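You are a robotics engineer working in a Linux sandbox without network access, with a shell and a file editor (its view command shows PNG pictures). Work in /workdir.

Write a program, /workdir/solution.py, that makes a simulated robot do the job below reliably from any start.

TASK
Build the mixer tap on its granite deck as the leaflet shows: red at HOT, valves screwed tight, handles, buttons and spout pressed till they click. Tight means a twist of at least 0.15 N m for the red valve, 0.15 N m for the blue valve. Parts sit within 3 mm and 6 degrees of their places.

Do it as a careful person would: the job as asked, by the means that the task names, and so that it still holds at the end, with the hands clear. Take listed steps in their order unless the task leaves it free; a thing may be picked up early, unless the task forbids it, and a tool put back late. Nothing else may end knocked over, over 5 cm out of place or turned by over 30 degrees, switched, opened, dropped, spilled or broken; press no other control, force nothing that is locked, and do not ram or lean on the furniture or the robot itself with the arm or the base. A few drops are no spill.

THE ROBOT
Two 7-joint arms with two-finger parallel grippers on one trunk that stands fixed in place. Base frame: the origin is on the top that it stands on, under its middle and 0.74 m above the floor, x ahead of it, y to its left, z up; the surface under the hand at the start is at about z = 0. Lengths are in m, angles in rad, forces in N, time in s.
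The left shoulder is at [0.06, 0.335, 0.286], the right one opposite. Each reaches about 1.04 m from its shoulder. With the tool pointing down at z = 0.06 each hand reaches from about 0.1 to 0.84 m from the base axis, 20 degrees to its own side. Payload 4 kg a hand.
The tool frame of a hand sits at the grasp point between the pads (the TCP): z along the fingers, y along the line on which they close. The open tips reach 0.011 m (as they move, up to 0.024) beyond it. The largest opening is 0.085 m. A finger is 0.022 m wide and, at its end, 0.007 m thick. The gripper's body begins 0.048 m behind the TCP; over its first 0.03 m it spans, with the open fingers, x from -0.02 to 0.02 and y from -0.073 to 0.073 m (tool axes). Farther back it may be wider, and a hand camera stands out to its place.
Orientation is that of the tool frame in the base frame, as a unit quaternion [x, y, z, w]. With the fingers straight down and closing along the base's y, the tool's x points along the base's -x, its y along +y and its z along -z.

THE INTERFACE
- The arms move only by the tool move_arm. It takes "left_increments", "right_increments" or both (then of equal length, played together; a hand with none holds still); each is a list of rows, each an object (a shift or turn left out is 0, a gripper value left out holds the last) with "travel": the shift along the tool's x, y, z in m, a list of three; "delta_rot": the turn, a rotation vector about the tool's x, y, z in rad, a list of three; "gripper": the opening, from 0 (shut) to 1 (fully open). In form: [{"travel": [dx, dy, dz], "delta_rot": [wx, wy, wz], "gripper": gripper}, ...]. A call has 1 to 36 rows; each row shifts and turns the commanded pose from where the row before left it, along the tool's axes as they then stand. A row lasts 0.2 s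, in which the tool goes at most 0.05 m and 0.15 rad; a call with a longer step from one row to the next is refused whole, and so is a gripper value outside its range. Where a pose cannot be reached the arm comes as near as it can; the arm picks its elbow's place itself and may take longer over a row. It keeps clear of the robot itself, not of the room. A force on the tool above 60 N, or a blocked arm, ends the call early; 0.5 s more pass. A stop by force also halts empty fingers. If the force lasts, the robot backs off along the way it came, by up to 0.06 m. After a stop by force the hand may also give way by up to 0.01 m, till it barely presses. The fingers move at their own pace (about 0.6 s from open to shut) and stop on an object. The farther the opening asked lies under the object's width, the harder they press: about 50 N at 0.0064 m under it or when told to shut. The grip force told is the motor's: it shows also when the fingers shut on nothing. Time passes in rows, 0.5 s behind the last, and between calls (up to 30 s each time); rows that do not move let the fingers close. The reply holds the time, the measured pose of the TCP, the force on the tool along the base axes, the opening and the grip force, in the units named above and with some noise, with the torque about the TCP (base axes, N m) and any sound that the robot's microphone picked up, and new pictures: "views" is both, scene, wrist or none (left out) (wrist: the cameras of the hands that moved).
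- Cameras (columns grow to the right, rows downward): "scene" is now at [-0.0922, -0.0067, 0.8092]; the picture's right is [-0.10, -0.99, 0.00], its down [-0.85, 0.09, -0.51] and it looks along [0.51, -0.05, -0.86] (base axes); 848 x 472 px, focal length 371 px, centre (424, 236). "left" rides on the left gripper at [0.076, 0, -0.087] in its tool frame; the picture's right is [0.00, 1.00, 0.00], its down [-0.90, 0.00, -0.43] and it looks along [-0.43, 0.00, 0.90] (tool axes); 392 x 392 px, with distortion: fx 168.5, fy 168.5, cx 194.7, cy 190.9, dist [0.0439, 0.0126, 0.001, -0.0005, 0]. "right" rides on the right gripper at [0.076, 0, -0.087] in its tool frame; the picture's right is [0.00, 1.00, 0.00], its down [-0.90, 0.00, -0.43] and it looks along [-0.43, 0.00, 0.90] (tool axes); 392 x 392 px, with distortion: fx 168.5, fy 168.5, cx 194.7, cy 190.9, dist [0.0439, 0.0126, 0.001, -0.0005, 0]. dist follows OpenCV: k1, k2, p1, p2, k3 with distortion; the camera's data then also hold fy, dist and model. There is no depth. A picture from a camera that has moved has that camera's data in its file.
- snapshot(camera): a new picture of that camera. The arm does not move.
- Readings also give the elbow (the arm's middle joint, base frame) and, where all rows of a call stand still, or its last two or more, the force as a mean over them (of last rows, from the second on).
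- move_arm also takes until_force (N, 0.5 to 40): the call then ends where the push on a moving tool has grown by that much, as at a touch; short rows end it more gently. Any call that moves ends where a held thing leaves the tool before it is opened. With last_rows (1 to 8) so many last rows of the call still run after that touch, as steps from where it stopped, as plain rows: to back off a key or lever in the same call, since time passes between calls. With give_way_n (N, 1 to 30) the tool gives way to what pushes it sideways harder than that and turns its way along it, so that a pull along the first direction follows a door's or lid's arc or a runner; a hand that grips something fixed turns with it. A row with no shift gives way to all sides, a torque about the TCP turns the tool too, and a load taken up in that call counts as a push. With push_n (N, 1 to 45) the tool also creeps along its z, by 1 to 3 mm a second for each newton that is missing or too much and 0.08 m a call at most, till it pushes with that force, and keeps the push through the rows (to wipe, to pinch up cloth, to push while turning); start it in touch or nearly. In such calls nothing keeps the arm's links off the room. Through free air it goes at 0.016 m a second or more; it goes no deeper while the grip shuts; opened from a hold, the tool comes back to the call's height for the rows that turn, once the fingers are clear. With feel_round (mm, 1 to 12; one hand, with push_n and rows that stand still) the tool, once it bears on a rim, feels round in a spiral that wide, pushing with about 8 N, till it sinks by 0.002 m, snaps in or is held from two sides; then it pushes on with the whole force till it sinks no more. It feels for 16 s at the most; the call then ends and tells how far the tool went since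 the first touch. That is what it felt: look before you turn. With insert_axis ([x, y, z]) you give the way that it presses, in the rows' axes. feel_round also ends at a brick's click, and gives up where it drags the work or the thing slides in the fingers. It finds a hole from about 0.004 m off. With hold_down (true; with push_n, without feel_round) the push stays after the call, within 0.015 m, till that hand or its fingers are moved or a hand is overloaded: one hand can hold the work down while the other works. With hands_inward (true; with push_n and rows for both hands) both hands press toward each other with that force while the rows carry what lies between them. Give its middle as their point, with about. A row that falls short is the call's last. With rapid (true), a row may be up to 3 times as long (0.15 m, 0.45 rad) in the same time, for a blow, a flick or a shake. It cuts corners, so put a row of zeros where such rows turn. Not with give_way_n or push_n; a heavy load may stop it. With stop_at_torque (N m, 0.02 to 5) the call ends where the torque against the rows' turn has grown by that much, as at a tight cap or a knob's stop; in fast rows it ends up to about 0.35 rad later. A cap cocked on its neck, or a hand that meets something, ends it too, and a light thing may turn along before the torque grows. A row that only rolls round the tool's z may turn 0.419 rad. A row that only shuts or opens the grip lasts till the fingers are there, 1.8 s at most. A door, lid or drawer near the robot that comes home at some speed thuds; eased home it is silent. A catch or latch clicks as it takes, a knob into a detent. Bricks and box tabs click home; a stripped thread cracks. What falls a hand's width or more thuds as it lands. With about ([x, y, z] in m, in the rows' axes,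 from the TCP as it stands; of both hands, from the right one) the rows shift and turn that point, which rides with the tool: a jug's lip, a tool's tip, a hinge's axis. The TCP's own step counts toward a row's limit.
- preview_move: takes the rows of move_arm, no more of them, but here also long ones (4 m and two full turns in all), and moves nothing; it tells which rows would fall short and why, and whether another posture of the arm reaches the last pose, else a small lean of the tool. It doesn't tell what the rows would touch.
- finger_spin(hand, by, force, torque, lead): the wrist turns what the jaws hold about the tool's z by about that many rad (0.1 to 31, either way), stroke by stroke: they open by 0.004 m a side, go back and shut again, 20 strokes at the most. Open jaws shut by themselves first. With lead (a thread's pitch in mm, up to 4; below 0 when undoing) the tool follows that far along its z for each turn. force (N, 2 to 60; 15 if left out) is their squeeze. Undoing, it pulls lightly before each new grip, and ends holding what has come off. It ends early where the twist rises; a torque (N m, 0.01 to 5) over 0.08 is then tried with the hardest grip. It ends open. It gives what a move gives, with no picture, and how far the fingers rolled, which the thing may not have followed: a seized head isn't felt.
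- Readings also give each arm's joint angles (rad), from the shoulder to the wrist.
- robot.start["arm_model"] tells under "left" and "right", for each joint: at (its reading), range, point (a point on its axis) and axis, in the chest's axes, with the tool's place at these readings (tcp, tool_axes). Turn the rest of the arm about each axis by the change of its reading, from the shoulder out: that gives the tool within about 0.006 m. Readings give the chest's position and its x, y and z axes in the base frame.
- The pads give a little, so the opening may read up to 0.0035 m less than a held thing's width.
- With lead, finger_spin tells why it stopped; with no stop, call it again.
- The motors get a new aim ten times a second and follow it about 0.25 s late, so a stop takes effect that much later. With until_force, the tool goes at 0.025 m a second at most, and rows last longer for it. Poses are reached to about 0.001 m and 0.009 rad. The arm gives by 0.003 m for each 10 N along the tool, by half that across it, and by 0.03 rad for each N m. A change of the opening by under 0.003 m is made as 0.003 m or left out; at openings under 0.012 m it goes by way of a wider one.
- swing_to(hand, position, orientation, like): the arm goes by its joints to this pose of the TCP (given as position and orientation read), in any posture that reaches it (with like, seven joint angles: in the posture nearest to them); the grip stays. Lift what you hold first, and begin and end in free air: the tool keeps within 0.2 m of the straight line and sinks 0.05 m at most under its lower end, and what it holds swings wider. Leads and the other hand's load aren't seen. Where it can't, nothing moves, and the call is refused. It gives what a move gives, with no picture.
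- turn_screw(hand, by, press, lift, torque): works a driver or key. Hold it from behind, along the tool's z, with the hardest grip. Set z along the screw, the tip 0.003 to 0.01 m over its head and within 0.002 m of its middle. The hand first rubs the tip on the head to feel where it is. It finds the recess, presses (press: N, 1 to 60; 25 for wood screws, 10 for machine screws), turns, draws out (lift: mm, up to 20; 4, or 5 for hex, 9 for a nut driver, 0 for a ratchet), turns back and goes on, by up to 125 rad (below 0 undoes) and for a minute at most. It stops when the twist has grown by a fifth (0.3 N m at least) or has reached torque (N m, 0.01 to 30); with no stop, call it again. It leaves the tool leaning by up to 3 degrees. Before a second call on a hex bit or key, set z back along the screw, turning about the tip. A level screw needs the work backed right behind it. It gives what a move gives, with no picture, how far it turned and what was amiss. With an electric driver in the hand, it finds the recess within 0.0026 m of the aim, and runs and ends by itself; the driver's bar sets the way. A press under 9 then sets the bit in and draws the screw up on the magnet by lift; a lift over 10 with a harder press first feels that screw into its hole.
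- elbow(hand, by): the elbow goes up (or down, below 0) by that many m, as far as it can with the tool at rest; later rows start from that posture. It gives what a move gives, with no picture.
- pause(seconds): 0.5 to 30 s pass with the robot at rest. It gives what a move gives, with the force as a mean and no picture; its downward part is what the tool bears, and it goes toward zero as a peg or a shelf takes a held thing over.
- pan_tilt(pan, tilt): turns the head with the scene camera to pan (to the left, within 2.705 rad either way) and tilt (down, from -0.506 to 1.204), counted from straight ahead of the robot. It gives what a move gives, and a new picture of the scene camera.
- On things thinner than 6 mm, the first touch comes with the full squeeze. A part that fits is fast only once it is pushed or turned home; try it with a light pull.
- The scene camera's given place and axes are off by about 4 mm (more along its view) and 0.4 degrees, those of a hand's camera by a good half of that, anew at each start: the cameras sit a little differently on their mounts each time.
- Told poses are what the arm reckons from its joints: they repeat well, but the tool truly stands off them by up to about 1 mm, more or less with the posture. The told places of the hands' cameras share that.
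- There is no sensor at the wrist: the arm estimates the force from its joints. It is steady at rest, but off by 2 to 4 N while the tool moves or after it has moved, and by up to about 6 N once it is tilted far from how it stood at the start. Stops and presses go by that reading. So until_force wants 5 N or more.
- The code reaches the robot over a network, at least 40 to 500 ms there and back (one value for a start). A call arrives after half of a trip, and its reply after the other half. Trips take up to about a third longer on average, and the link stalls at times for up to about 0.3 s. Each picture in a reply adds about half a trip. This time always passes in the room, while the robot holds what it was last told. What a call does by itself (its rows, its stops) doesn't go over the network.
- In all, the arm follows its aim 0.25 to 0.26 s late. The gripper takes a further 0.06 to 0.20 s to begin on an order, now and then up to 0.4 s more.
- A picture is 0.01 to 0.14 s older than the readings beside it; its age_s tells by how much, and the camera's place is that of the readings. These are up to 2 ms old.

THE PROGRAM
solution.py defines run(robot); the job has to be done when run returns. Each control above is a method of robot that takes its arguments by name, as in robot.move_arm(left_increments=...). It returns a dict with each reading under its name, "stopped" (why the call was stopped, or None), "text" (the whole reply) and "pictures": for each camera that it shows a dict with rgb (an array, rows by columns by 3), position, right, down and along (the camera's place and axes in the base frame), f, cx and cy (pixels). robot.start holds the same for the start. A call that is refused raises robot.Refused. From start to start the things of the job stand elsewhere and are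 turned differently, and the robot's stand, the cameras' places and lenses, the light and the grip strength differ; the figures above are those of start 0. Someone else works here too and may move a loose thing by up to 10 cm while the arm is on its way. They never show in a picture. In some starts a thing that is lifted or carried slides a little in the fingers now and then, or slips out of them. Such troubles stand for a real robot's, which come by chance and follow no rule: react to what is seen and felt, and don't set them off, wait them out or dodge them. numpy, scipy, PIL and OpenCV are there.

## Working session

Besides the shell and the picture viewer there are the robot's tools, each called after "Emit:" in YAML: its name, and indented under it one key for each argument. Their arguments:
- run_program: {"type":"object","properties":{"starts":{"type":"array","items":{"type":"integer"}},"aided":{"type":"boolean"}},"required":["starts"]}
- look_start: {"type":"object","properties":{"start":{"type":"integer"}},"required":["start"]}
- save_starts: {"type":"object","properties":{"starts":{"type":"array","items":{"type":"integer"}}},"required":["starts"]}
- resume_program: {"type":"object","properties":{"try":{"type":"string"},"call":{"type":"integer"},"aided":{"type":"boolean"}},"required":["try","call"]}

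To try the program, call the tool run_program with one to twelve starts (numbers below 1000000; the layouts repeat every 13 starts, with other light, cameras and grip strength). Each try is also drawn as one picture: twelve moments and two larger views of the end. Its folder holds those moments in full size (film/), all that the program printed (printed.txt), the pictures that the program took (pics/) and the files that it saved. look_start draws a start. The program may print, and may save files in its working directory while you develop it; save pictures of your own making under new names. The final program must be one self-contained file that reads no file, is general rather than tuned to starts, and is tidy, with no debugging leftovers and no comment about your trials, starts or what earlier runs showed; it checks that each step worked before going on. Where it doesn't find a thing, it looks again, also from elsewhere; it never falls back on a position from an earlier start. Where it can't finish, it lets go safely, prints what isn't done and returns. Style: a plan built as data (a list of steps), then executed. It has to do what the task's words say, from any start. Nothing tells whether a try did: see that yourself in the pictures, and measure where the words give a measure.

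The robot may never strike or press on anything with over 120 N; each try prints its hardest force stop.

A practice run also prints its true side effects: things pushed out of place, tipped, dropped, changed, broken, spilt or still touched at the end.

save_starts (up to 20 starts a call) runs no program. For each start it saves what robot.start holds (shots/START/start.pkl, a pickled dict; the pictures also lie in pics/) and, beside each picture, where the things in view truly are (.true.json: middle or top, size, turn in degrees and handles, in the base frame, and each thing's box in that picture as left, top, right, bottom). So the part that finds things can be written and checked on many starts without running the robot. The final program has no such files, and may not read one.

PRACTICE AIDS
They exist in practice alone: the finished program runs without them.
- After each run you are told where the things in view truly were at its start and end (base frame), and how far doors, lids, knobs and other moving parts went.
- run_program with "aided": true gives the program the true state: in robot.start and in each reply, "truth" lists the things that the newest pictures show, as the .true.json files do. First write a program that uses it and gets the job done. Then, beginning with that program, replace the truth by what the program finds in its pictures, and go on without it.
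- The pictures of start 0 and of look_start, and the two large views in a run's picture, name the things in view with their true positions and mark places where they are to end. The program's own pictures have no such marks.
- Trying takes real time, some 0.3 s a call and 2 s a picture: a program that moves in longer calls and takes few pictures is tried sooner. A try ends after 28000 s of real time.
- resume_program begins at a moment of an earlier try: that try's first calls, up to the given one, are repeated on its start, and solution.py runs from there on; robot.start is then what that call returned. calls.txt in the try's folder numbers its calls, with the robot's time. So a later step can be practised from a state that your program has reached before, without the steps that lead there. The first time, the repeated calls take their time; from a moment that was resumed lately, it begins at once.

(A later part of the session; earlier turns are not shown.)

```bash
cd /workdir; cat dev/c3_hand.py; cat dev/spy.py dev/c9_run.py dev/x7.py
```

```text
# ----------------------------------------------------------------------------------------------
# A hand
# ----------------------------------------------------------------------------------------------

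FULL_WIDTH = 0.085
TOOL_LENGTH = 0.31  # from the wrist to the TCP
CAMERA_BEHIND = 0.076
ARM_STIFFNESS = 1400  # N / m, where it is least
HARDEST_STOP = 40  # N
REACH = (0.255, 0.705)  # from the shoulder to the wrist, with the elbow clear of its stops
ROLL_RANGE = 2.5  # how far the hand may roll either way from looking at its own shoulder
LEANS = sorted(np.arange(-0.8, 0.81, 0.02), key=abs)
PARK_POSTURE = [-0.5, 0.25, 0.0, 1.35, 0.0, 1.55, 1.57]
STILL = {"travel": [0, 0, 0]}
RACKS = (0, 0, 0.03, 2.0)  # a column that takes in the bench, the mats and the racks on them


def tip_depth(width):
    """How far the fingertips reach beyond the TCP at an opening."""
    return np.sqrt(0.05715 ** 2 - (width / 2 - 0.0049) ** 2) - 0.0317


def leaning(tips, yaw, lean, width):
    """The tool with its fingertips at a point, leant about its y; above 0, the camera comes to lie on top."""
    return tool_down(tips, yaw) @ pose(turn=(0, lean, 0)) @ pose((0, 0, -tip_depth(width)))


def hand_outline(width):
    """Discs that cover the hand from below, in its tool frame: x, y, z, radius."""
    tip, side = tip_depth(width), width / 2
    finger = [(x, side + 0.0035, tip, 0.004) for x in (-0.007, 0.007)]
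    finger += [(x, side + 0.006, tip - 0.015, 0.006) for x in (-0.005, 0.005)]
    finger += [(0, side + 0.013, tip - 0.032, 0.013), (0, 0.035 + side / 2, -0.02, 0.015),
               (0, 0.047 + side / 4, -0.04, 0.016)]
    body = [(0, 0, -0.048, 0.025), (0, 0, -0.078, 0.046), (0.085, 0, -0.08, 0.02), (0.04, 0, -0.13, 0.06),
            (0, 0, -0.19, 0.05), (0, 0, -0.25, 0.06), (0, 0, -0.31, 0.06)]
    return np.vstack([finger, np.multiply(finger, (1, -1, 1, 1)), body])


def gaps(tool, outline, columns):
    """How far each disc of an outline lies beside, and how far over, each upright column."""
    discs = carry_columns(tool, outline)[:, None]
    beside = norm(discs[..., :2] - columns[:, :2], axis=2) - discs[..., 3] - columns[:, 3]
    return beside, discs[..., 2] - discs[..., 3] * np.sin(tilt_of(tool)) - columns[:, 2]


def clearance(tool, outline, columns):
    return np.maximum(*gaps(tool, outline, columns)).min()


def lifted_clear(tool, outline, columns, margin=0.012):
    beside, over = gaps(tool, outline, columns)
    return shifted(tool, np.max(margin - over, where=beside < margin, initial=0) * UP)


def between(start, goal, share):
    change = inverse(start) @ goal
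    return start @ pose(change[:3, 3] * share, turn_of(change) * share)


def rows_along(way, step, turn=0.14):
    rows = []
    for start, goal in zip(way, way[1:]):
        change = inverse(start) @ goal
        shift, spin = change[:3, 3], turn_of(change)
        count = int(np.ceil(max(norm(shift) / step, norm(spin) / turn) - 1e-4))
        rows += [{"travel": (shift @ pose(turn=spin * i / count)[:3, :3] / count).tolist(),
                  "delta_rot": (spin / count).tolist()} for i in range(count)]
    return rows


class Hand:
    """An arm: its last readings, the pose that it was last sent to (`aim`) and its camera."""

    def __init__(self, robot, side):
        self.robot, self.side = robot, side
        self.sign = 1 if side == "left" else -1
        self.shoulder = np.add(robot.start["chest position"], robot.start["arm_model"][side]["point"][1])
        self.heard = ""
        self.read(robot.start)
        self.aim = self.tool
        self.mount = inverse(self.tool) @ camera_frame(robot.start["pictures"][side])
        self.calibrated = False

    def read(self, reply):
        turn = Rotation.from_quat(reply[f"{self.side}_orientation"]).as_rotvec()
        self.tool = pose(reply[f"{self.side}_position"], turn)
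        self.width = reply[f"{self.side}_grip_width"]
        self.heard += str(reply.get("heard", ""))
        self.reply = reply

    def control(self, name, **arguments):
        """Run one of the robot's own controls, after which the aim is wherever the tool stands."""
        self.read(getattr(self.robot, name)(hand=self.side, **arguments))
        self.aim = self.tool
        return self.reply

    def play(self, rows, views="none", **options):
        """Run rows. Tells whether they ran to their end."""
        while rows:
            batch, rows = rows[:36], rows[36:]
            self.read(self.robot.move_arm(**{f"{self.side}_increments": batch},
                                          views="none" if rows else views, **options))
            if self.reply["stopped"]:
                break
        off = inverse(self.aim) @ self.tool
        self.aim = between(self.aim, self.tool, 0.3 if norm(turn_of(off)) < 0.03 else 1)
        if self.reply["stopped"] or norm(off[:3, 3]) > 0.003:
            self.aim[:3, 3] = self.tool[:3, 3]
        return not self.reply["stopped"]

    def move(self, *goals, width=None, step=0.045, still=0, **options):
        rows = rows_along([self.aim, *goals], step)
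        rows += [STILL] * (still if rows else max(still, 1))
        if width is not None:
            rows[0] = {**rows[0], "gripper": float(np.clip(width / FULL_WIDTH, 0, 1))}
        self.aim = (self.aim, *goals)[-1]
        return self.play(rows, **options)

    def grip(self, width, **options):
        return self.play([{"gripper": float(np.clip(width / FULL_WIDTH, 0, 1))}], **options)

    def steer(self, goal, **options):
        """Go a short way to `goal`, making up for how far the tool stands off its aim."""
        return self.move(shifted(goal, self.aim[:3, 3] - self.tool[:3, 3]), **options)

    def rise(self, by, **options):
        return self.move(shifted(self.aim, by * UP), step=0.015, **options)

    def push(self, force, rows=15, **options):
        """Press straight down with a force."""
        return self.play([STILL] * rows, push_n=force, insert_axis=(-self.tool[2, :3]).tolist(), **options)

    def bear(self, force):
        """Go down on what the hand touches until it pushes back with a force. Faster rows overshoot the hardest stop."""
        step = 0.002 + 0.0003 * max(force - HARDEST_STOP, 0)
        return self.move(shifted(self.aim, -(force / ARM_STIFFNESS + 0.004) * UP), step=step, until_force=min(force, HARDEST_STOP))

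    def view(self):
        if self.side not in self.reply["pictures"]:
            self.move(views="wrist")
        return View(self.reply["pictures"][self.side], self.tool @ self.mount, self.tool)

    def look(self, *goals, **options):
        self.move(*goals, still=1, views="wrist", **options)
        return self.view()

    def bearing(self, point):
        x, y, _ = self.shoulder - point
        return np.arctan2(y, x)

    def roll(self, tool):
        """How far the hand is rolled from looking at its own shoulder."""
        return wrap(yaw_of(tool) - self.bearing(carry(tool, (0, 0, -TOOL_LENGTH))))

    def present_roll(self):
        by_joint = -self.sign * self.reply[f"{self.side}_joint angles"][6]
        return by_joint + wrap(self.roll(self.aim) - by_joint)

    def reaches(self, tool):
        return REACH[0] <= norm(carry(tool, (0, 0, -TOOL_LENGTH)) - self.shoulder) <= REACH[1]

    def manages(self, tool):
        return self.reaches(tool) and abs(self.roll(tool)) < ROLL_RANGE

    def strain(self, tool, outline, columns, lift):
        """How awkward it is to come down by `lift` to a pose; infinite where the arm can't."""
        if not (self.manages(tool) and self.manages(shifted(tool, lift * UP))):
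            return np.inf
        room = clearance(tool, outline, columns)
        if room < -0.003:
            return np.inf
        return 0.1 * self.roll(tool) ** 2 + 80 * max(0.008 - room, 0) + 400 * max(-room, 0)

    def in_reach(self, tool):
        """The pose, leant to or from the shoulder as far as the arm needs to reach it."""
        axis = unit(np.cross(UP, self.shoulder - tool[:3, 3]))
        leant = (pose(tool[:3, 3], lean * axis) @ shifted(tool, -tool[:3, 3]) for lean in LEANS)
        return next(filter(self.reaches, leant), tool)

    def at_least(self, tool, height):
        return self.in_reach(raised_to(tool, max(tool[2, 3], height)))

    def clear_height(self, start, goal, outline, columns):
        """How high the tool has to be to pass from one pose to another."""
        shares = np.linspace(0, 1, 3 * len(rows_along([start, goal], 0.045, 0.3)) + 1)
        for height in np.arange(0.05, 0.45, 0.01):
            ends = self.at_least(start, height), self.at_least(goal, height)
            if all(clearance(between(*ends, share), outline, columns) > 0.011 for share in shares):
                break
        return height

    def route(self, goal, outline, columns, start=None, low=False):
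        """Up, across just clear of the columns and down to `goal`, rolling the way that the wrist allows.

        A low route climbs only where it has to, so that what it carries has not far to fall.
        """
        rolls = self.present_roll() if start is None else self.roll(start), self.roll(goal)
        start = self.aim if start is None else start
        way, columns = [start, goal], np.vstack([columns, RACKS])
        if abs(rolls[1] - rolls[0]) > 1 or norm((goal - start)[:3, 3]) > 0.1:
            middle = (start[:3, 3] + goal[:3, 3]) / 2
            way.insert(1, tool_down(middle, self.bearing(middle) + np.mean(rolls)))
            if low:
                stations = [between(a, b, share) for a, b in zip(way, way[1:]) for share in (0.25, 0.5, 0.75, 1)]
                way[1:-1] = [raised_to(station, min(start[2, 3], goal[2, 3])) for station in stations[:-1]]
        legs = [self.clear_height(a, b, outline, columns) for a, b in zip(way, way[1:])]
        ahead, behind = np.maximum.accumulate(legs[::-1])[::-1], np.maximum.accumulate(legs)
        legs = np.minimum(ahead, behind) if low else np.maximum(ahead, behind)
        heights = np.maximum(np.append(legs, 0), np.append(0, legs))
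        return [self.at_least(point, height) for point, height in zip(way, heights)] + [goal]

    def can_follow(self, way):
        rows = rows_along([self.aim, *way], 2.0, 3.0) or [STILL]
        try:
            return "fall short" not in self.robot.preview_move(**{f"{self.side}_increments": rows})["text"]
        except self.robot.Refused:
            return False

    def park(self):
        rest = tool_down((0.42, 0.54 * self.sign, 0.40), self.sign * (np.pi / 2 + 0.5))
        self.move(self.at_least(self.aim, 0.38))
        self.control("swing_to", position=rest[:3, 3].tolist(),
                     orientation=Rotation.from_matrix(rest[:3, :3]).as_quat().tolist(), like=PARK_POSTURE)
        self.aim = rest


# ================================ development only ================================
import pickle, os, glob, time, traceback
np.set_printoptions(precision=1, suppress=True, linewidth=200)
SKIP = ('hardest press', 'stops so far', 'left_', 'right_', 't:', 'chest', 'head pan', 'left joints', 'right joints', 'truth')


class Spy:
    def __init__(self, robot):
        self._robot, self.start, self.Refused = robot, robot.start, robot.Refused
        self.log, self.n, self.tag, self.last = [], 0, '', dict(robot.start)
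        self.trace = open('trace.txt', 'w')

    def note(self, *a):
        print(*a, file=self.trace, flush=True)

    def __getattr__(self, name):
        f = getattr(self._robot, name)

        def call(**kw):
            r = f(**kw)
            self.n += 1
            if name == 'preview_move':
                if 'every row' not in r['text']:
                    self.note('preview', r['text'][:150])
                return r
            self.last.update(r)
            h = kw.get('hand') or ('left' if 'left_increments' in kw else 'right')
            rows = kw.get(h + '_increments', [])
            opts = {k: v for k, v in kw.items() if not k.endswith('increments') and k not in ('hand', 'views', 'like', 'position', 'orientation', 'insert_axis', 'lead', 'by')}
            g = [round(x['gripper'] * 85, 1) for x in rows if 'gripper' in x]
            L = self.last
            R = Rotation.from_quat(L[h + '_orientation']).as_matrix()
            extra = [l for l in r['text'].split('\n') if l.strip() and not l.startswith(SKIP)]
            extra = [e.split('; the commanded pose')[0].replace('the force on the tool changed by as much as was asked', 'FORCE')[:140] for e in extra]
            self.note(self.n, L['t'], h[0].upper(), name if name != 'move_arm' else len(rows), opts or '', g or '', np.array(L[h + '_position']) * 1000,
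                      'yaw', round(np.degrees(yaw_of(R)), 1), 'tilt', R[:2, 2] * 1000, 'F', L[h + '_ft_force'], 'T', L[h + '_wrist_torque'], 'w', L[h + '_grip_width'], L[h + '_finger_force'],
                      'J7', round(L[h + '_joint angles'][6], 1), f'pic{len(self.log)}' if r.get('pictures') else '', '\n      >> ' + ' | '.join(extra) if extra else '')
            for cam, pic in (r.get('pictures') or {}).items():
                self.log.append(dict(tag=self.tag, cam=cam, pic=pic, n=self.n, read={k: v for k, v in self.last.items() if k not in ('pictures', 'arm_model', 'text')}))
            return r
        return call

    def dump(self):
        pickle.dump(self.log, open('log.pkl', 'wb'))


def note(*a):
    SPY.note(*a)


def mm(x):
    return np.round(np.asarray(x) * 1000, 1)


def show(frame):
    return f"{mm(frame[:3, 3])} r{mm(turn_of(frame))}"


def truth_note(job, kind, frame):
    T = [t for t in SPY.last.get('truth') or [] if t['name'].endswith(kind.name)]
    if not T:
        return ''
    mid = carry(frame, (0.042 if kind is SPOUT else 0, 0, kind.height / 2))
    t = min(T, key=lambda t: norm(np.array(t['centre']) - mid))
    return f"TRUE {mm((np.array(t['centre']) - mid) @ frame[:3, :3])} yaw {round(np.degrees(wrap(np.radians(t['yaw'] - 90) - yaw_of(frame), np.pi / 2)))} tilt {t['tilt']}"


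NAMES = {k: v for k, v in globals().items() if isinstance(v, Kind)}
NAMES.update({f'step{i}': s for i, s in enumerate(PLAN)})


class Saver(pickle.Pickler):
    def persistent_id(self, o):
        if isinstance(o, Spy):
            return 'robot'
        if isinstance(o, dict) and 'pictures' in o and 'text' in o:
            return 'reply'
        if isinstance(o, (Kind, Step)):
            return next(k for k, v in NAMES.items() if v is o)
        if isinstance(o, (Job, Hand, Part, Load)) and False:
            return None


def flat(job):
    d = dict(job.__dict__)
    d['hands'] = [dict(h.__dict__) for h in job.hands]
    d['hand'] = None if job.hand is None else job.hand.side
    d['loose'] = [dict(p.__dict__) for p in job.loose]
    d['first_view'] = (job.first_view.picture, job.first_view.frame)
    return d


def state_key(r):
    return np.array(list(r['left_position']) + list(r['right_position']) + [r['t'] * 1e-3])


def save_state(job):
    os.makedirs('/workdir/state', exist_ok=True)
    name = f'/workdir/state/{os.path.basename(os.getcwd())}_{SPY.n}'
    np.save(name + '.npy', state_key(SPY.last))
    with open(name + '.pkl', 'wb') as f:
        Saver(f).dump((SPY.n, flat(job)))
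    note('SAVED at call', SPY.n)


def load_state(robot):
    key = state_key(robot.start)
    name = min(glob.glob('/workdir/state/*.npy'), key=lambda f: norm(np.load(f) - key))
    u = pickle.Unpickler(open(name[:-4] + '.pkl', 'rb'))
    u.persistent_load = lambda k: robot if k == 'robot' else robot.start if k == 'reply' else NAMES[k]
    robot.n, d = u.load()
    print('resumed', name, norm(np.load(name) - key))
    job = Job.__new__(Job)
    job.__dict__.update(Job(robot).__dict__ if robot.start.get('pictures', {}).keys() >= {'left', 'right'} else {})
    job.stands = [(*p['frame'][:2, 3], 0.031, 0.02) for p in d['loose'] if p['kind'] is SPOUT]
    job.__dict__.update(d)
    job.hands = []
    for h in d['hands']:
        hand = Hand.__new__(Hand)
        hand.__dict__.update(h)
        hand.read(robot.start)
        job.hands.append(hand)
    job.hand = next((h for h in job.hands if h.side == d['hand']), None)
    job.loose = [Part(**p) for p in d['loose']]
    job.first_view = View(*d['first_view'])
    return job


def run(robot):
    global SPY
    robot = SPY = Spy(robot)
    try:
        if robot.start['t'] > 0:
            job = load_state(robot)
        else:
            job = Job(robot)
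            job.persist('prepare', job.prepare)
        if 'experiment' in globals():
            return experiment(job)
        for step in PLAN[len(job.done):UNTIL]:
            save_state(job)
            robot.tag = step.kind.name
            note('=====', step)
            job.carry_out(step)
        save_state(job)
    except Exception:
        note(traceback.format_exc())
        print(traceback.format_exc()[-300:])
    finally:
        job.withdraw()
        robot.dump()


# artificial slips inside the real job
CHANCE = {'valve': 0.3, 'shroud': 0.2, 'sleeve': 0.2, 'handle': 0.3, 'button': 0.3, 'collar': 0.2, 'rosette': 0.1, 'bush': 0.1, 'plate': 0.7, 'spout': 0.8}
_fetch, _hover = Job.fetch, Job.hover
DROPPED = set()


def fetch(self, step):
    turn = _fetch(self, step)
    rng = np.random.default_rng([int(abs(self.mats[0][0, 3]) * 1e5), PLAN.index(step), SEED, int(self.first_view.picture['f'] * 100)])
    if step not in DROPPED and rng.random() < CHANCE[step.kind.name.split()[-1]]:
        DROPPED.add(step)
        hand = self.hand
        over = step.frame(self.deck, step.entry + HOVER, turn) @ inverse(self.load.held)
        rows = rows_along([hand.aim, *hand.route(over, self.outline(), self.columns(), low=True)], 0.045)
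        k = min(int(rng.choice([-1, -1, 0, 1, 2, 2, 3, 3, 4, 6, 8, 11, 14])), len(rows) - 2)
        rows = rows[:k + 3] if k >= 0 else [STILL] * 3
        rows[max(k, 0)] = {**rows[max(k, 0)], 'gripper': (step.kind.width + 0.006) / FULL_WIDTH}
        hand.play(rows)
        hand.aim = hand.tool
        hand.grip(0)
        note('dropped', k)
        SPY.skip = True
    return turn


def hover(self, step, turn):
    if getattr(SPY, '__dict__').get('skip', False):
        SPY.skip = step.kind is SPOUT and getattr(SPY, '__dict__').pop('again', True) and not setattr(SPY, 'again', False)
        self.hand.look()
        return self.holds()
    return _hover(self, step, turn)


Job.fetch, Job.hover = fetch, hover
SEED = 1
```

```bash
cd /workdir; cat dev/c2_parts.py dev/c2b_stray.py
```

```text
# ----------------------------------------------------------------------------------------------
# The parts. A part's frame lies in the middle of its foot, with z up.
# ----------------------------------------------------------------------------------------------

MAT_TOP = 0.009
LEVEL_WITHIN = 0.1  # the tilt up to which a part counts as standing
ARCH_RADIUS = 0.045
TUBE_RADIUS = 0.0105
SPOUT_LEAN = pose(turn=(0, 0.05, 0))  # its weight tips it so far in its stand
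SPOUT_SPREAD = (0.008, 0.008, 0.001, 0.003, 0.005, 0.1)
SPIGOT = Tube(np.outer(np.linspace(0.003, 0.012, 16), UP), 0.0087, -BRASS)


@dataclass(eq=False)
class Kind:
    name: str
    bulk: list  # upright columns that contain it: x, y, top, radius
    stored: float  # height of its foot over the bench as it is laid out
    rings: list  # edges that look the same however it is turned
    width: float  # between the fingers
    tips: float  # height of the fingertips over its foot
    shoulder: tuple  # where the fingertips can press on it: their opening, and the height over its foot
    marks: Edge = None  # the edge that tells how it is turned
    symmetry: int = 0  # in how many turns it looks the same; 0 for a round part
    grip_yaws: tuple = tuple(np.radians(np.arange(0, 360, 30)))  # the hand's headings on it
    tint: np.ndarray = None

    @property
    def edges(self):
        return self.rings + ([self.marks] if self.marks else [])

    @property
    def height(self):
        return max(column[2] for column in self.bulk)

    @property
    def feet(self):
        return np.multiply(self.bulk, (1, 1, 0, 1))

    @property
    def middle(self):
        return np.array([np.mean(self.bulk, 0)[0], 0, self.height / 2])


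@dataclass(eq=False)
class Part:
    kind: Kind
    frame: np.ndarray
    score: float = 0.0

    @property
    def middle(self):
        return carry(self.frame, self.kind.middle)

    @property
    def columns(self):
        columns = carry_columns(self.frame, self.kind.bulk)
        if tilt_of(self.frame) > LEVEL_WITHIN:
            columns = np.vstack([carry_columns(self.frame, self.kind.feet), columns])
            columns[:, 2] += columns[:, 3] * np.sin(tilt_of(self.frame))
        return columns


def carry_columns(frame, columns):
    columns = np.array(columns)
    return np.column_stack([carry(frame, columns[:, :3]), columns[:, 3]])


def ring(name, height, radius, top_radii, width, tips):
    rims = [circle(size, height) for size in top_radii]
    return Kind(name, [(0, 0, height, radius)], MAT_TOP, rims, width, tips, (2 * top_radii[0] + 0.003, height))


def valve(name, tint):
    return Kind(name, [(0, 0, 0.028, 0.0142), (0, 0, 0.056, 0.004)], 0.012, [circle(0.0107, 0.028, -tint)],
                0.0265, 0.015, (0.012, 0.028), grip_yaws=tuple(np.radians(np.arange(30, 360, 60))), tint=tint)


def button(name, tint):
    rim = circle(0.0105, 0.014, -tint - GREY)
    return Kind(name, [(0, 0, 0.016, 0.011)], 0.0108, [rim], 0.022, 0.0085, (0, 0.0155), tint=tint)


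def plate():
    hole = circle(0.015, 0.01, y=SOCKETS["cold"])
    return Kind("cover plate", [(0, y, 0.01, 0.03) for y in np.linspace(-0.1, 0.1, 9)], 0.017, [circle(0.0131, 0.01)],
                0.056, 0.001, (0.034, 0.01), repeated(hole.points, hole.across, 2), 2, (np.pi / 2, -np.pi / 2))


def handle():
    across = heading(np.linspace(-2.2, 2.2, 13))
    knobs = repeated(across * 0.0055 + (0.0238, 0, 0.028), across, 4)
    return Kind("cross handle", [(0, 0, 0.0335, 0.029)], MAT_TOP, [circle(0.006, 0.033), circle(0.0133, 0.033)],
                0.0365, 0.012, (0.013, 0.033), knobs, 4, tuple(np.radians([45, 135, 225, 315])))


def spout():
    """Its x runs from the stem to the outlet."""
    bend = np.linspace(0, np.pi, 36)
    arch = np.stack([ARCH_RADIUS * (1 - np.cos(bend)), 0 * bend, 0.104 + ARCH_RADIUS * np.sin(bend)], 1)
    line = np.vstack([np.outer(np.arange(0.042, 0.103, 0.004), UP), arch])
    bulk = [(x, 0, z + TUBE_RADIUS, TUBE_RADIUS) for x, _, z in arch[::4]] + [(0, 0, 0.032, 0.02)]
    return Kind("spout", bulk, 0.012, [], 2 * TUBE_RADIUS, 0.095, (0.024, 0.029), Tube(line, TUBE_RADIUS), 1, (0, np.pi))


PLATE, HANDLE, SPOUT = plate(), handle(), spout()
RED_VALVE, BLUE_VALVE = valve("red valve", RED), valve("blue valve", BLUE)
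RED_BUTTON, BLUE_BUTTON = button("red button", RED), button("blue button", BLUE)
ROSETTE = ring("rosette", 0.01, 0.026, (0.0153, 0.0235), 0.052, 0.0015)
SHROUD = ring("shroud", 0.03, 0.0205, (0.0045, 0.0145), 0.041, 0.002)
SLEEVE = ring("sleeve", 0.016, 0.0075, (0.004, 0.0075), 0.015, 0.003)
COLLAR = ring("collar", 0.03, 0.021, (0.0132, 0.0197), 0.041, 0.012)
BUSH = ring("bush", 0.01, 0.0185, (0.0134, 0.018), 0.0368, 0.0015)


def hue(views, frame, kind):
    """How much redder than blue (or the other way round, as its kind asks) the top of a coloured part is."""
    points = carry(frame, kind.rings[0].points * (0.7, 0.7, 1))[None]
    colours = np.vstack([colour[seen] for colour, seen in (view.whole().sample(points) for view in views)])
    warm = np.sum(colours[:, 0] - colours[:, 2]) / max(np.sum(colours) / 3, 1)
    return warm * np.sign(kind.tint[0])


def ring_guesses(views, area, half, kind):
    for point, score in peaks(*ring_scores(views, area, half, kind.rings), 6):
        frame = upright(point, yaw_of(area))
        if kind.marks:
            frame, marked = best_turn(views, frame, kind.marks, 2 * np.pi / kind.symmetry)
            score = (score + 2 * marked) / 2.2
        if kind.tint is None or hue(views, frame, kind) > 0:
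            yield Part(kind, frame, score)


def spout_guesses(views, area, half):
    """Tries the spout's outline all over the area, turned about the crest of its arch."""
    views = [view.whole() for view in views]
    crests = grid(area, *np.subtract(half, 0.02), 0.005).reshape(-1, 3)
    sketch = Tube(SPOUT.marks.points[3::4], TUBE_RADIUS)
    guesses = []
    for yaw in np.radians(np.arange(0, 360, 10)):
        frames = np.tile(upright((0, 0, 0), yaw) @ SPOUT_LEAN, (len(crests), 1, 1))
        frames[:, :3, 3] = crests - ARCH_RADIUS * heading(yaw)
        scores = edge_scores(views, frames, sketch, 0.004)
        guesses += [(score, upright(foot, yaw) @ SPOUT_LEAN) for foot, score in peaks(frames[:, :3, 3], scores, 4)]
    for _, frame in sorted(guesses, key=lambda guess: -guess[0])[:30]:
        frame = fit_edges(views, frame, SPOUT.edges, SPOUT_SPREAD, (0.005, 0.003, 0.0015, 0.001)).frame
        yield Part(SPOUT, frame, 1.3 * edge_scores(views, frame[None], SPOUT.marks, 0.0015)[0])


def find_spigot(view, frame):
    """The foot of a spout that hangs at about `frame`, from a side view of its brass spigot; None if not seen."""
    points = grid(frame @ pose((0, 0, 0.0065), (np.pi / 2, 0, 0)), 0.045, 0.035, 0.001)
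    colours, seen = view.sample(points)
    brass = seen * ramp((colours[..., 1] - colours[..., 2]) / (colours.sum(2) + 15), 0.1, 0.22)
    middle, _ = next(peaks(points, blur(cv2.blur(brass, (17, 19)) - cv2.blur(brass, (25, 27)), 1), 1))
    guess = shifted(frame, middle - carry(frame, (0, 0, 0.0065)))
    fit = fit_edges([view], guess, [SPIGOT], (0.003, 0, 0, 0, 0, 0))
    return fit.frame[:3, 3] if fit.support > 0.5 else None


def guess_parts(views, area, half, kinds, levels=(None,)):
    """Parts that may stand in an area: as they are laid out, or with their feet at the given levels."""
    guesses = []
    for kind in dict.fromkeys(kinds):
        for level in levels:
            plane = raised_to(area, kind.stored if level is None else level)
            guesses += spout_guesses(views, plane, half) if kind is SPOUT else ring_guesses(views, plane, half, kind)
    return guesses


def choose_parts(guesses, wanted, known):
    """The best guesses for the wanted kinds (a list, with repeats) that stand clear of each other and the known."""
    wanted, found = list(wanted), []
    for guess in sorted(guesses, key=lambda part: -part.score):
        if guess.score > 0.55 and guess.kind in wanted and not any(overlap(guess, part) for part in known + found):
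            wanted.remove(guess.kind)
            found.append(guess)
    return found


def overlap(one, other):
    a, b = (part.columns[-1:] if part.kind is SPOUT else part.columns for part in (one, other))
    return (norm(a[:, None, :2] - b[:, :2], axis=2) < 0.8 * (a[:, None, 3] + b[:, 3])).any()


# ----------------------------------------------------------------------------------------------
# Parts that have fallen or been moved: their edges are tried in each pose that they may rest in
# ----------------------------------------------------------------------------------------------

SIGHT_LEVEL = 0.018  # about how far the middle of a part lies over what it rests on
RISES = (0, 0.009, 0.019, 0.029, 0.039)  # it may rest on a mat or on other parts


@dataclass
class Body:
    """A part as a solid that may rest in any of several poses."""
    edges: list
    rests: list
    waist: float  # how far over its foot it is best gripped from the side
    lying: float = np.pi / 2  # the tilt at which it is laid down on the way from upside down to upright
    clear: float = 0.29  # the least score at which its edges count as seen

    def lowest(self, frame):
        """How low it reaches at `frame`."""
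        eye = carry(inverse(frame), frame[:3, 3] - (0.01, 0.01, 1))
        return min(carry(frame, edge.seen_from(eye)[0])[:, 2].min() for edge in self.edges)


def rests(*tilts, spins=(0,)):
    """Turns that tilt a part by so many degrees toward all sides."""
    return [upright((0, 0, 0), yaw) @ pose(turn=(0, tilt, 0)) @ upright((0, 0, 0), spin)
            for tilt in np.radians(tilts) for spin in np.radians(spins)
            for yaw in np.linspace(0, 2 * np.pi, round(30 * np.sin(tilt)) or 1, endpoint=False)]


PLATE_SIDES = repeated(np.linspace((0.028, -0.1, 0.01), (0.028, 0.1, 0.01), 40), np.tile((1.0, 0, 0), (40, 1)), 2)
SPOKES = heading(np.arange(4) * np.pi / 2)
VALVE_BODY = Body([Turned((0, 0), (8.5, 0), (8.5, 8), (13.3, 8), (13.3, 22.5), (10.7, 22.5), (10.7, 28), (3.5, 28),
                          (3.5, 56), (0, 56))], rests(0, 25, 65, 80, 95, 110), 0.018, clear=0.23)
BUTTON_BODY = Body([Turned((0, 0), (5.3, 0), (5.3, 5), (10.4, 5), (10.4, 14.5), (0, 15.5))], rests(0, 42, 90, 135, 180), 0.01)
BODIES = {
    RED_VALVE: VALVE_BODY, BLUE_VALVE: VALVE_BODY, RED_BUTTON: BUTTON_BODY, BLUE_BUTTON: BUTTON_BODY,
    ROSETTE: Body([Turned((15, 0), (26, 0), (26, 6), (23.5, 9.5), (15, 9.5))], rests(0, 16, 164, 180), 0.004, 1.3),
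    SHROUD: Body([Turned((15.8, 0), (20.5, 0), (20.5, 24.5), (15, 29.5), (4.3, 29.5))], rests(0, 18, 90, 162, 180), 0.014),
    SLEEVE: Body([Turned((4, 0), (7.5, 0), (7.5, 15.5), (4, 15.5))], rests(0, 45, 90), 0.008, clear=0.36),
    HANDLE: Body([Turned((0, 20), (8.8, 0), (13.3, 0), (13.3, 32.5), (6, 32.5), (0, 26)),
                  Balls(SPOKES * 0.024 + 0.0265 * UP, 0.0042),
                  *(Tube(np.outer(np.linspace(0.015, 0.021, 5), spoke) + 0.0265 * UP, 0.0028) for spoke in SPOKES)],
                 rests(0, 15, 168, 180, spins=range(0, 90, 15)) + rests(67, 80, spins=[45]), 0.017, 1.3, 0.17),
    COLLAR: Body([Turned((13.2, 0), (23.5, 0), (23.5, 4), (20.2, 8), (20.2, 29.5), (13.2, 29.5))],
                 rests(0, 18, 90, 160, 180), 0.021),
    BUSH: Body([Turned((13.4, 0), (18.5, 0), (18.5, 10), (13.4, 10))], rests(0, 20), 0.005),
    SPOUT: Body([Gleam(SPOUT.marks.points[::2], TUBE_RADIUS, BRASS), SPIGOT,
                 Turned((0, 0), (8.7, 0), (8.7, 19), (17, 19), (17, 29), (10.5, 29))], rests(93, spins=(90, -90)), 0.06, clear=0.22),
}


def sketch(view, frame, edges, middle, step):
    """A filter that finds the edges of a part at `frame` on a level grid round `middle`, and their number."""
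    eye = carry(inverse(frame), view.eye)
    points, across, _ = map(np.vstack, zip(*(edge.seen_from(eye) for edge in edges)))
    here, ahead = (on_level(view.eye, carry(frame, each) - view.eye, middle[2]) - middle
                   for each in (points, points + np.cross(across, eye - points) / 100))
    cells = np.round(here[:, :2] / step).astype(int)
    size = abs(cells).max(0)
    kernel = np.zeros(2 * size + 1, complex)
    np.add.at(kernel, tuple((size - cells).T), -(unit(ahead - here) @ (1, -1j, 0)) ** 2)
    return kernel, len(cells)


def resting_guesses(views, spot, kind, step=0.001):
    """For each pose that a part may rest in, its best places near a spot: on the level of the spot or risen over it."""
    body, middle = BODIES[kind], spot + SIGHT_LEVEL * UP
    points = grid(pose(middle), *[0.05 + kind.height / 2] * 2, step)
    fields = [edge_field(view, points, None)[0] for view in views]
    slants = [(middle - view.eye)[:2] / (middle - view.eye)[2] / step for view in views]
    for turn in body.rests:
        frame = shifted(turn, spot - (*carry(turn, kind.middle)[:2], body.lowest(turn)))
        kernels, counts = zip(*(sketch(view, frame, body.edges, middle, step) for view in views))
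        fits = [blur(fftconvolve(field, kernel, "same").real, 1) for field, kernel in zip(fields, kernels)]
        scores = np.array([sum(np.roll(fit, np.round(rise * slant).astype(int), (0, 1)) for fit, slant in zip(fits, slants))
                           for rise in RISES]) / sum(counts)
        places = np.dstack([points[..., :2] - middle[:2], np.take(RISES, scores.argmax(0))])
        for place, score in peaks(places, scores.max(0), 3, 0.035):
            nearness = 1 / (1 + (norm(place[:2]) / (0.05 + kind.height)) ** 2)
            yield Part(kind, shifted(frame, place), score * nearness * np.mean(counts) ** 0.3)


def find_resting(views, spot, kind, taken):
    """The likeliest pose of a part that rests near a spot, away from the points that other things take up."""
    body = BODIES[kind]
    for _ in range(2):
        guesses = sorted((guess for guess in resting_guesses(views, spot, kind)
                          if norm(taken - guess.middle, axis=1).min() > 0.016), key=lambda part: -part.score)
        if not guesses:
            return None
        spot = np.append(guesses[0].middle[:2], spot[2])
    level = [guess for guess in guesses[14:] if abs(guess.frame[2, 2]) > 0.999]
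    rated = []
    for guess in guesses[:14] + level[:4]:
        tips = 0.12 * (abs(guess.frame[2, 2]) < 0.999)
        spread = (0.002, 0.002, 0.003, tips, tips, 0.1 if kind.marks else 0)
        frame = fit_edges(views, guess.frame, body.edges, spread, (0.003, 0.002, 0.0012)).frame
        counts = [sum(len(edge.seen_from(carry(inverse(frame), view.eye))[0]) for view in views) for edge in body.edges]
        score = np.average([edge_scores(views, frame[None], edge, 0.0008)[0] for edge in body.edges], weights=counts)
        part = Part(kind, frame, score)
        part.score *= stands_out(views, part)
        rated.append((part.score * np.sqrt(sum(counts)) * (1 - tips / 3), part))
    return max(rated, key=lambda pair: pair[0])[1]


def find_slanted_plate(views, area):
    """The plate where it lies aslant on other things, from its outer holes; None if it isn't there."""
    holes = [peak for rise in np.arange(0.01, 0.095, 0.006)
             for peak in peaks(*ring_scores(views, shifted(area, rise * UP), (0.2, 0.18), [circle(0.015)]), 6, 0.03)]
    frames = []
    for (hot, _), (cold, _) in itertools.combinations(holes, 2):
        x, y, z = cold - hot
        if abs(norm(cold - hot) - 2 * SOCKETS["cold"]) < 0.005:
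            slant = upright((hot + cold) / 2, np.arctan2(-x, y)) @ pose(turn=(np.arctan2(z, np.hypot(x, y)), 0, 0))
            frames += [slant @ pose(turn=(0, roll, 0)) @ pose(-PLATE.height * UP) for roll in np.linspace(-0.45, 0.45, 7)]
    if not frames:
        return None
    edges = PLATE.edges + [PLATE_SIDES]
    scores = sum(edge_scores(views, np.array(frames), edge, 0.002) for edge in edges)
    fits = [fit_edges(views, frames[index], edges, (0.003, 0.003, 0.004, 0.03, 0.1, 0.03), (0.003, 0.002, 0.0012)).frame
            for index in np.argsort(-scores)[:8]]
    scores = np.mean([edge_scores(views, np.array(fits), edge, 0.0012) for edge in edges], 0)
    note("slanted", np.round(scores, 2))
    return Part(PLATE, fits[scores.argmax()], scores.max()) if scores.max() > 0.45 else None


def hidden(eye, points, columns):
    """Whether one of the columns stands in the line of sight to each point, or right behind it."""
    blocked = False
    for z in np.arange(points[..., 2].min() - 0.01, min(eye[2] - 0.03, 0.2), 0.015):
        passed = on_level(eye, points.reshape(-1, 3) - eye, z)[:, None, :2]
        tall = columns[columns[:, 2] > z - 0.008]
        blocked |= (norm(passed - tall[:, :2], axis=2) < tall[:, 3] + 0.003).any(1)
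    return blocked.reshape(points.shape[:-1])


def warmth(colours):
    return np.log(np.maximum(colours[..., 0], 0) + 12) - np.log(np.maximum(colours[..., 2], 0) + 12)


def off_brown(view, points):
    """How much colder, and how much warmer, than the bench and the mats a view is at points (each up to 1)."""
    colours, seen = view.sample(points)
    warm = warmth(colours) - np.percentile(warmth(blur(view.rgb, 2)[20:210:4, ::4]), 70)
    return ramp(warm, -0.09, -0.19), ramp(warm, 0.2, 0.4), seen


def stands_out(views, part):
    """Whether the views show something else than the bench or a mat at a part's waist; at a button's, its colour."""
    points = carry(part.frame, circle(0.3 * part.kind.width, BODIES[part.kind].waist).points)[None]
    if BODIES[part.kind] is BUTTON_BODY:
        colours = [view.sample(points)[0] for view in views]
        return sorted(np.mean(each @ part.kind.tint > 0.3 * each.mean(2)) for each in colours)[-2] > 0.4
    return np.median([np.mean(np.add(*off_brown(view, points)[:2])) for view in views]) > 0.35


def odd_spots(views, area, half, columns, size, step=0.003):
    """Places on the bench where something of about a size stands out."""
    points = grid(raised_to(area, SIGHT_LEVEL), *half, step)
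    total = count = 0
    for view in views:
        cold, warm, seen = off_brown(view, points)
        floor = cv2.dilate(cv2.erode(np.uint8((cold > 0.1) | ~seen), np.ones((23, 23))), np.ones((27, 27)))
        seen &= (floor == 0) & ~hidden(view.eye, points, columns)
        total, count = total + seen * (cold + warm), count + seen
    odd = total / np.maximum(count, 1)
    around = blur(odd, 0.025 / step) / (blur(np.float32(count > 0), 0.025 / step) + 0.01)
    spots = peaks(points, blur(odd, size / 3 / step) - around, 4, 0.045)
    return [point * (1, 1, 0) for point, score in spots if score > 0.22]


def new_spots(before, view, columns):
    """Places on the bench and the mats that were bare in one view of the head and no longer are in another."""
    (points, old, was_seen), (_, colours, seen) = (from_above(each, SIGHT_LEVEL) for each in (before, view))
    old, warm = blur(warmth(old), 0.7), blur(warmth(colours), 0.7)
    wood = np.percentile(old[seen], 90)
    bare = cv2.erode(np.uint8(was_seen & (old > 0.5 * wood)), np.ones((3, 3))) > 0
    change = blur(seen * bare * ramp(abs(warm - old) / wood, 0.25, 0.6), 1.5)
    spots = np.array([point for point, score in peaks(points, change, 10, 0.05) if score > 0.2]).reshape(-1, 3)
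    return [spot * (1, 1, 0) for spot in spots if not hidden(view.eye, spot[None], columns)[0]]


def on_mat(point, mats, margin=0.0):
    return any((abs(carry(inverse(mat), point)[:2]) < np.add(MAT_HALF, margin)).all() for mat in mats)


def bare_spots(view, mats):
    """Places on the bench and the mats that the head's view shows to be clear, each with the radius that is."""
    points, colours, seen = from_above(view, MAT_TOP / 2)
    shades = blur(np.log(colours), 0.7)
    rough = np.hypot(*np.gradient(shades, axis=(0, 1))).max(2)
    near = np.min([norm(points - mat[:3, 3], axis=2) for mat in mats], 0) < 0.3
    brown = warmth(colours) > 0.45 * np.percentile(warmth(colours)[near & seen], 80)
    brink = cv2.dilate(cv2.erode(np.uint8(~brown), np.ones((25, 25))), np.ones((41, 41))) > 0
    room = distance_transform_edt(seen & near & brown & ~brink & (rough < 0.06)) * BENCH_STEP
    return [(np.append(point[:2], MAT_TOP * on_mat(point, mats)), radius)
            for point, radius in peaks(points, room, 24, 0.06) if radius > 0.018]
```

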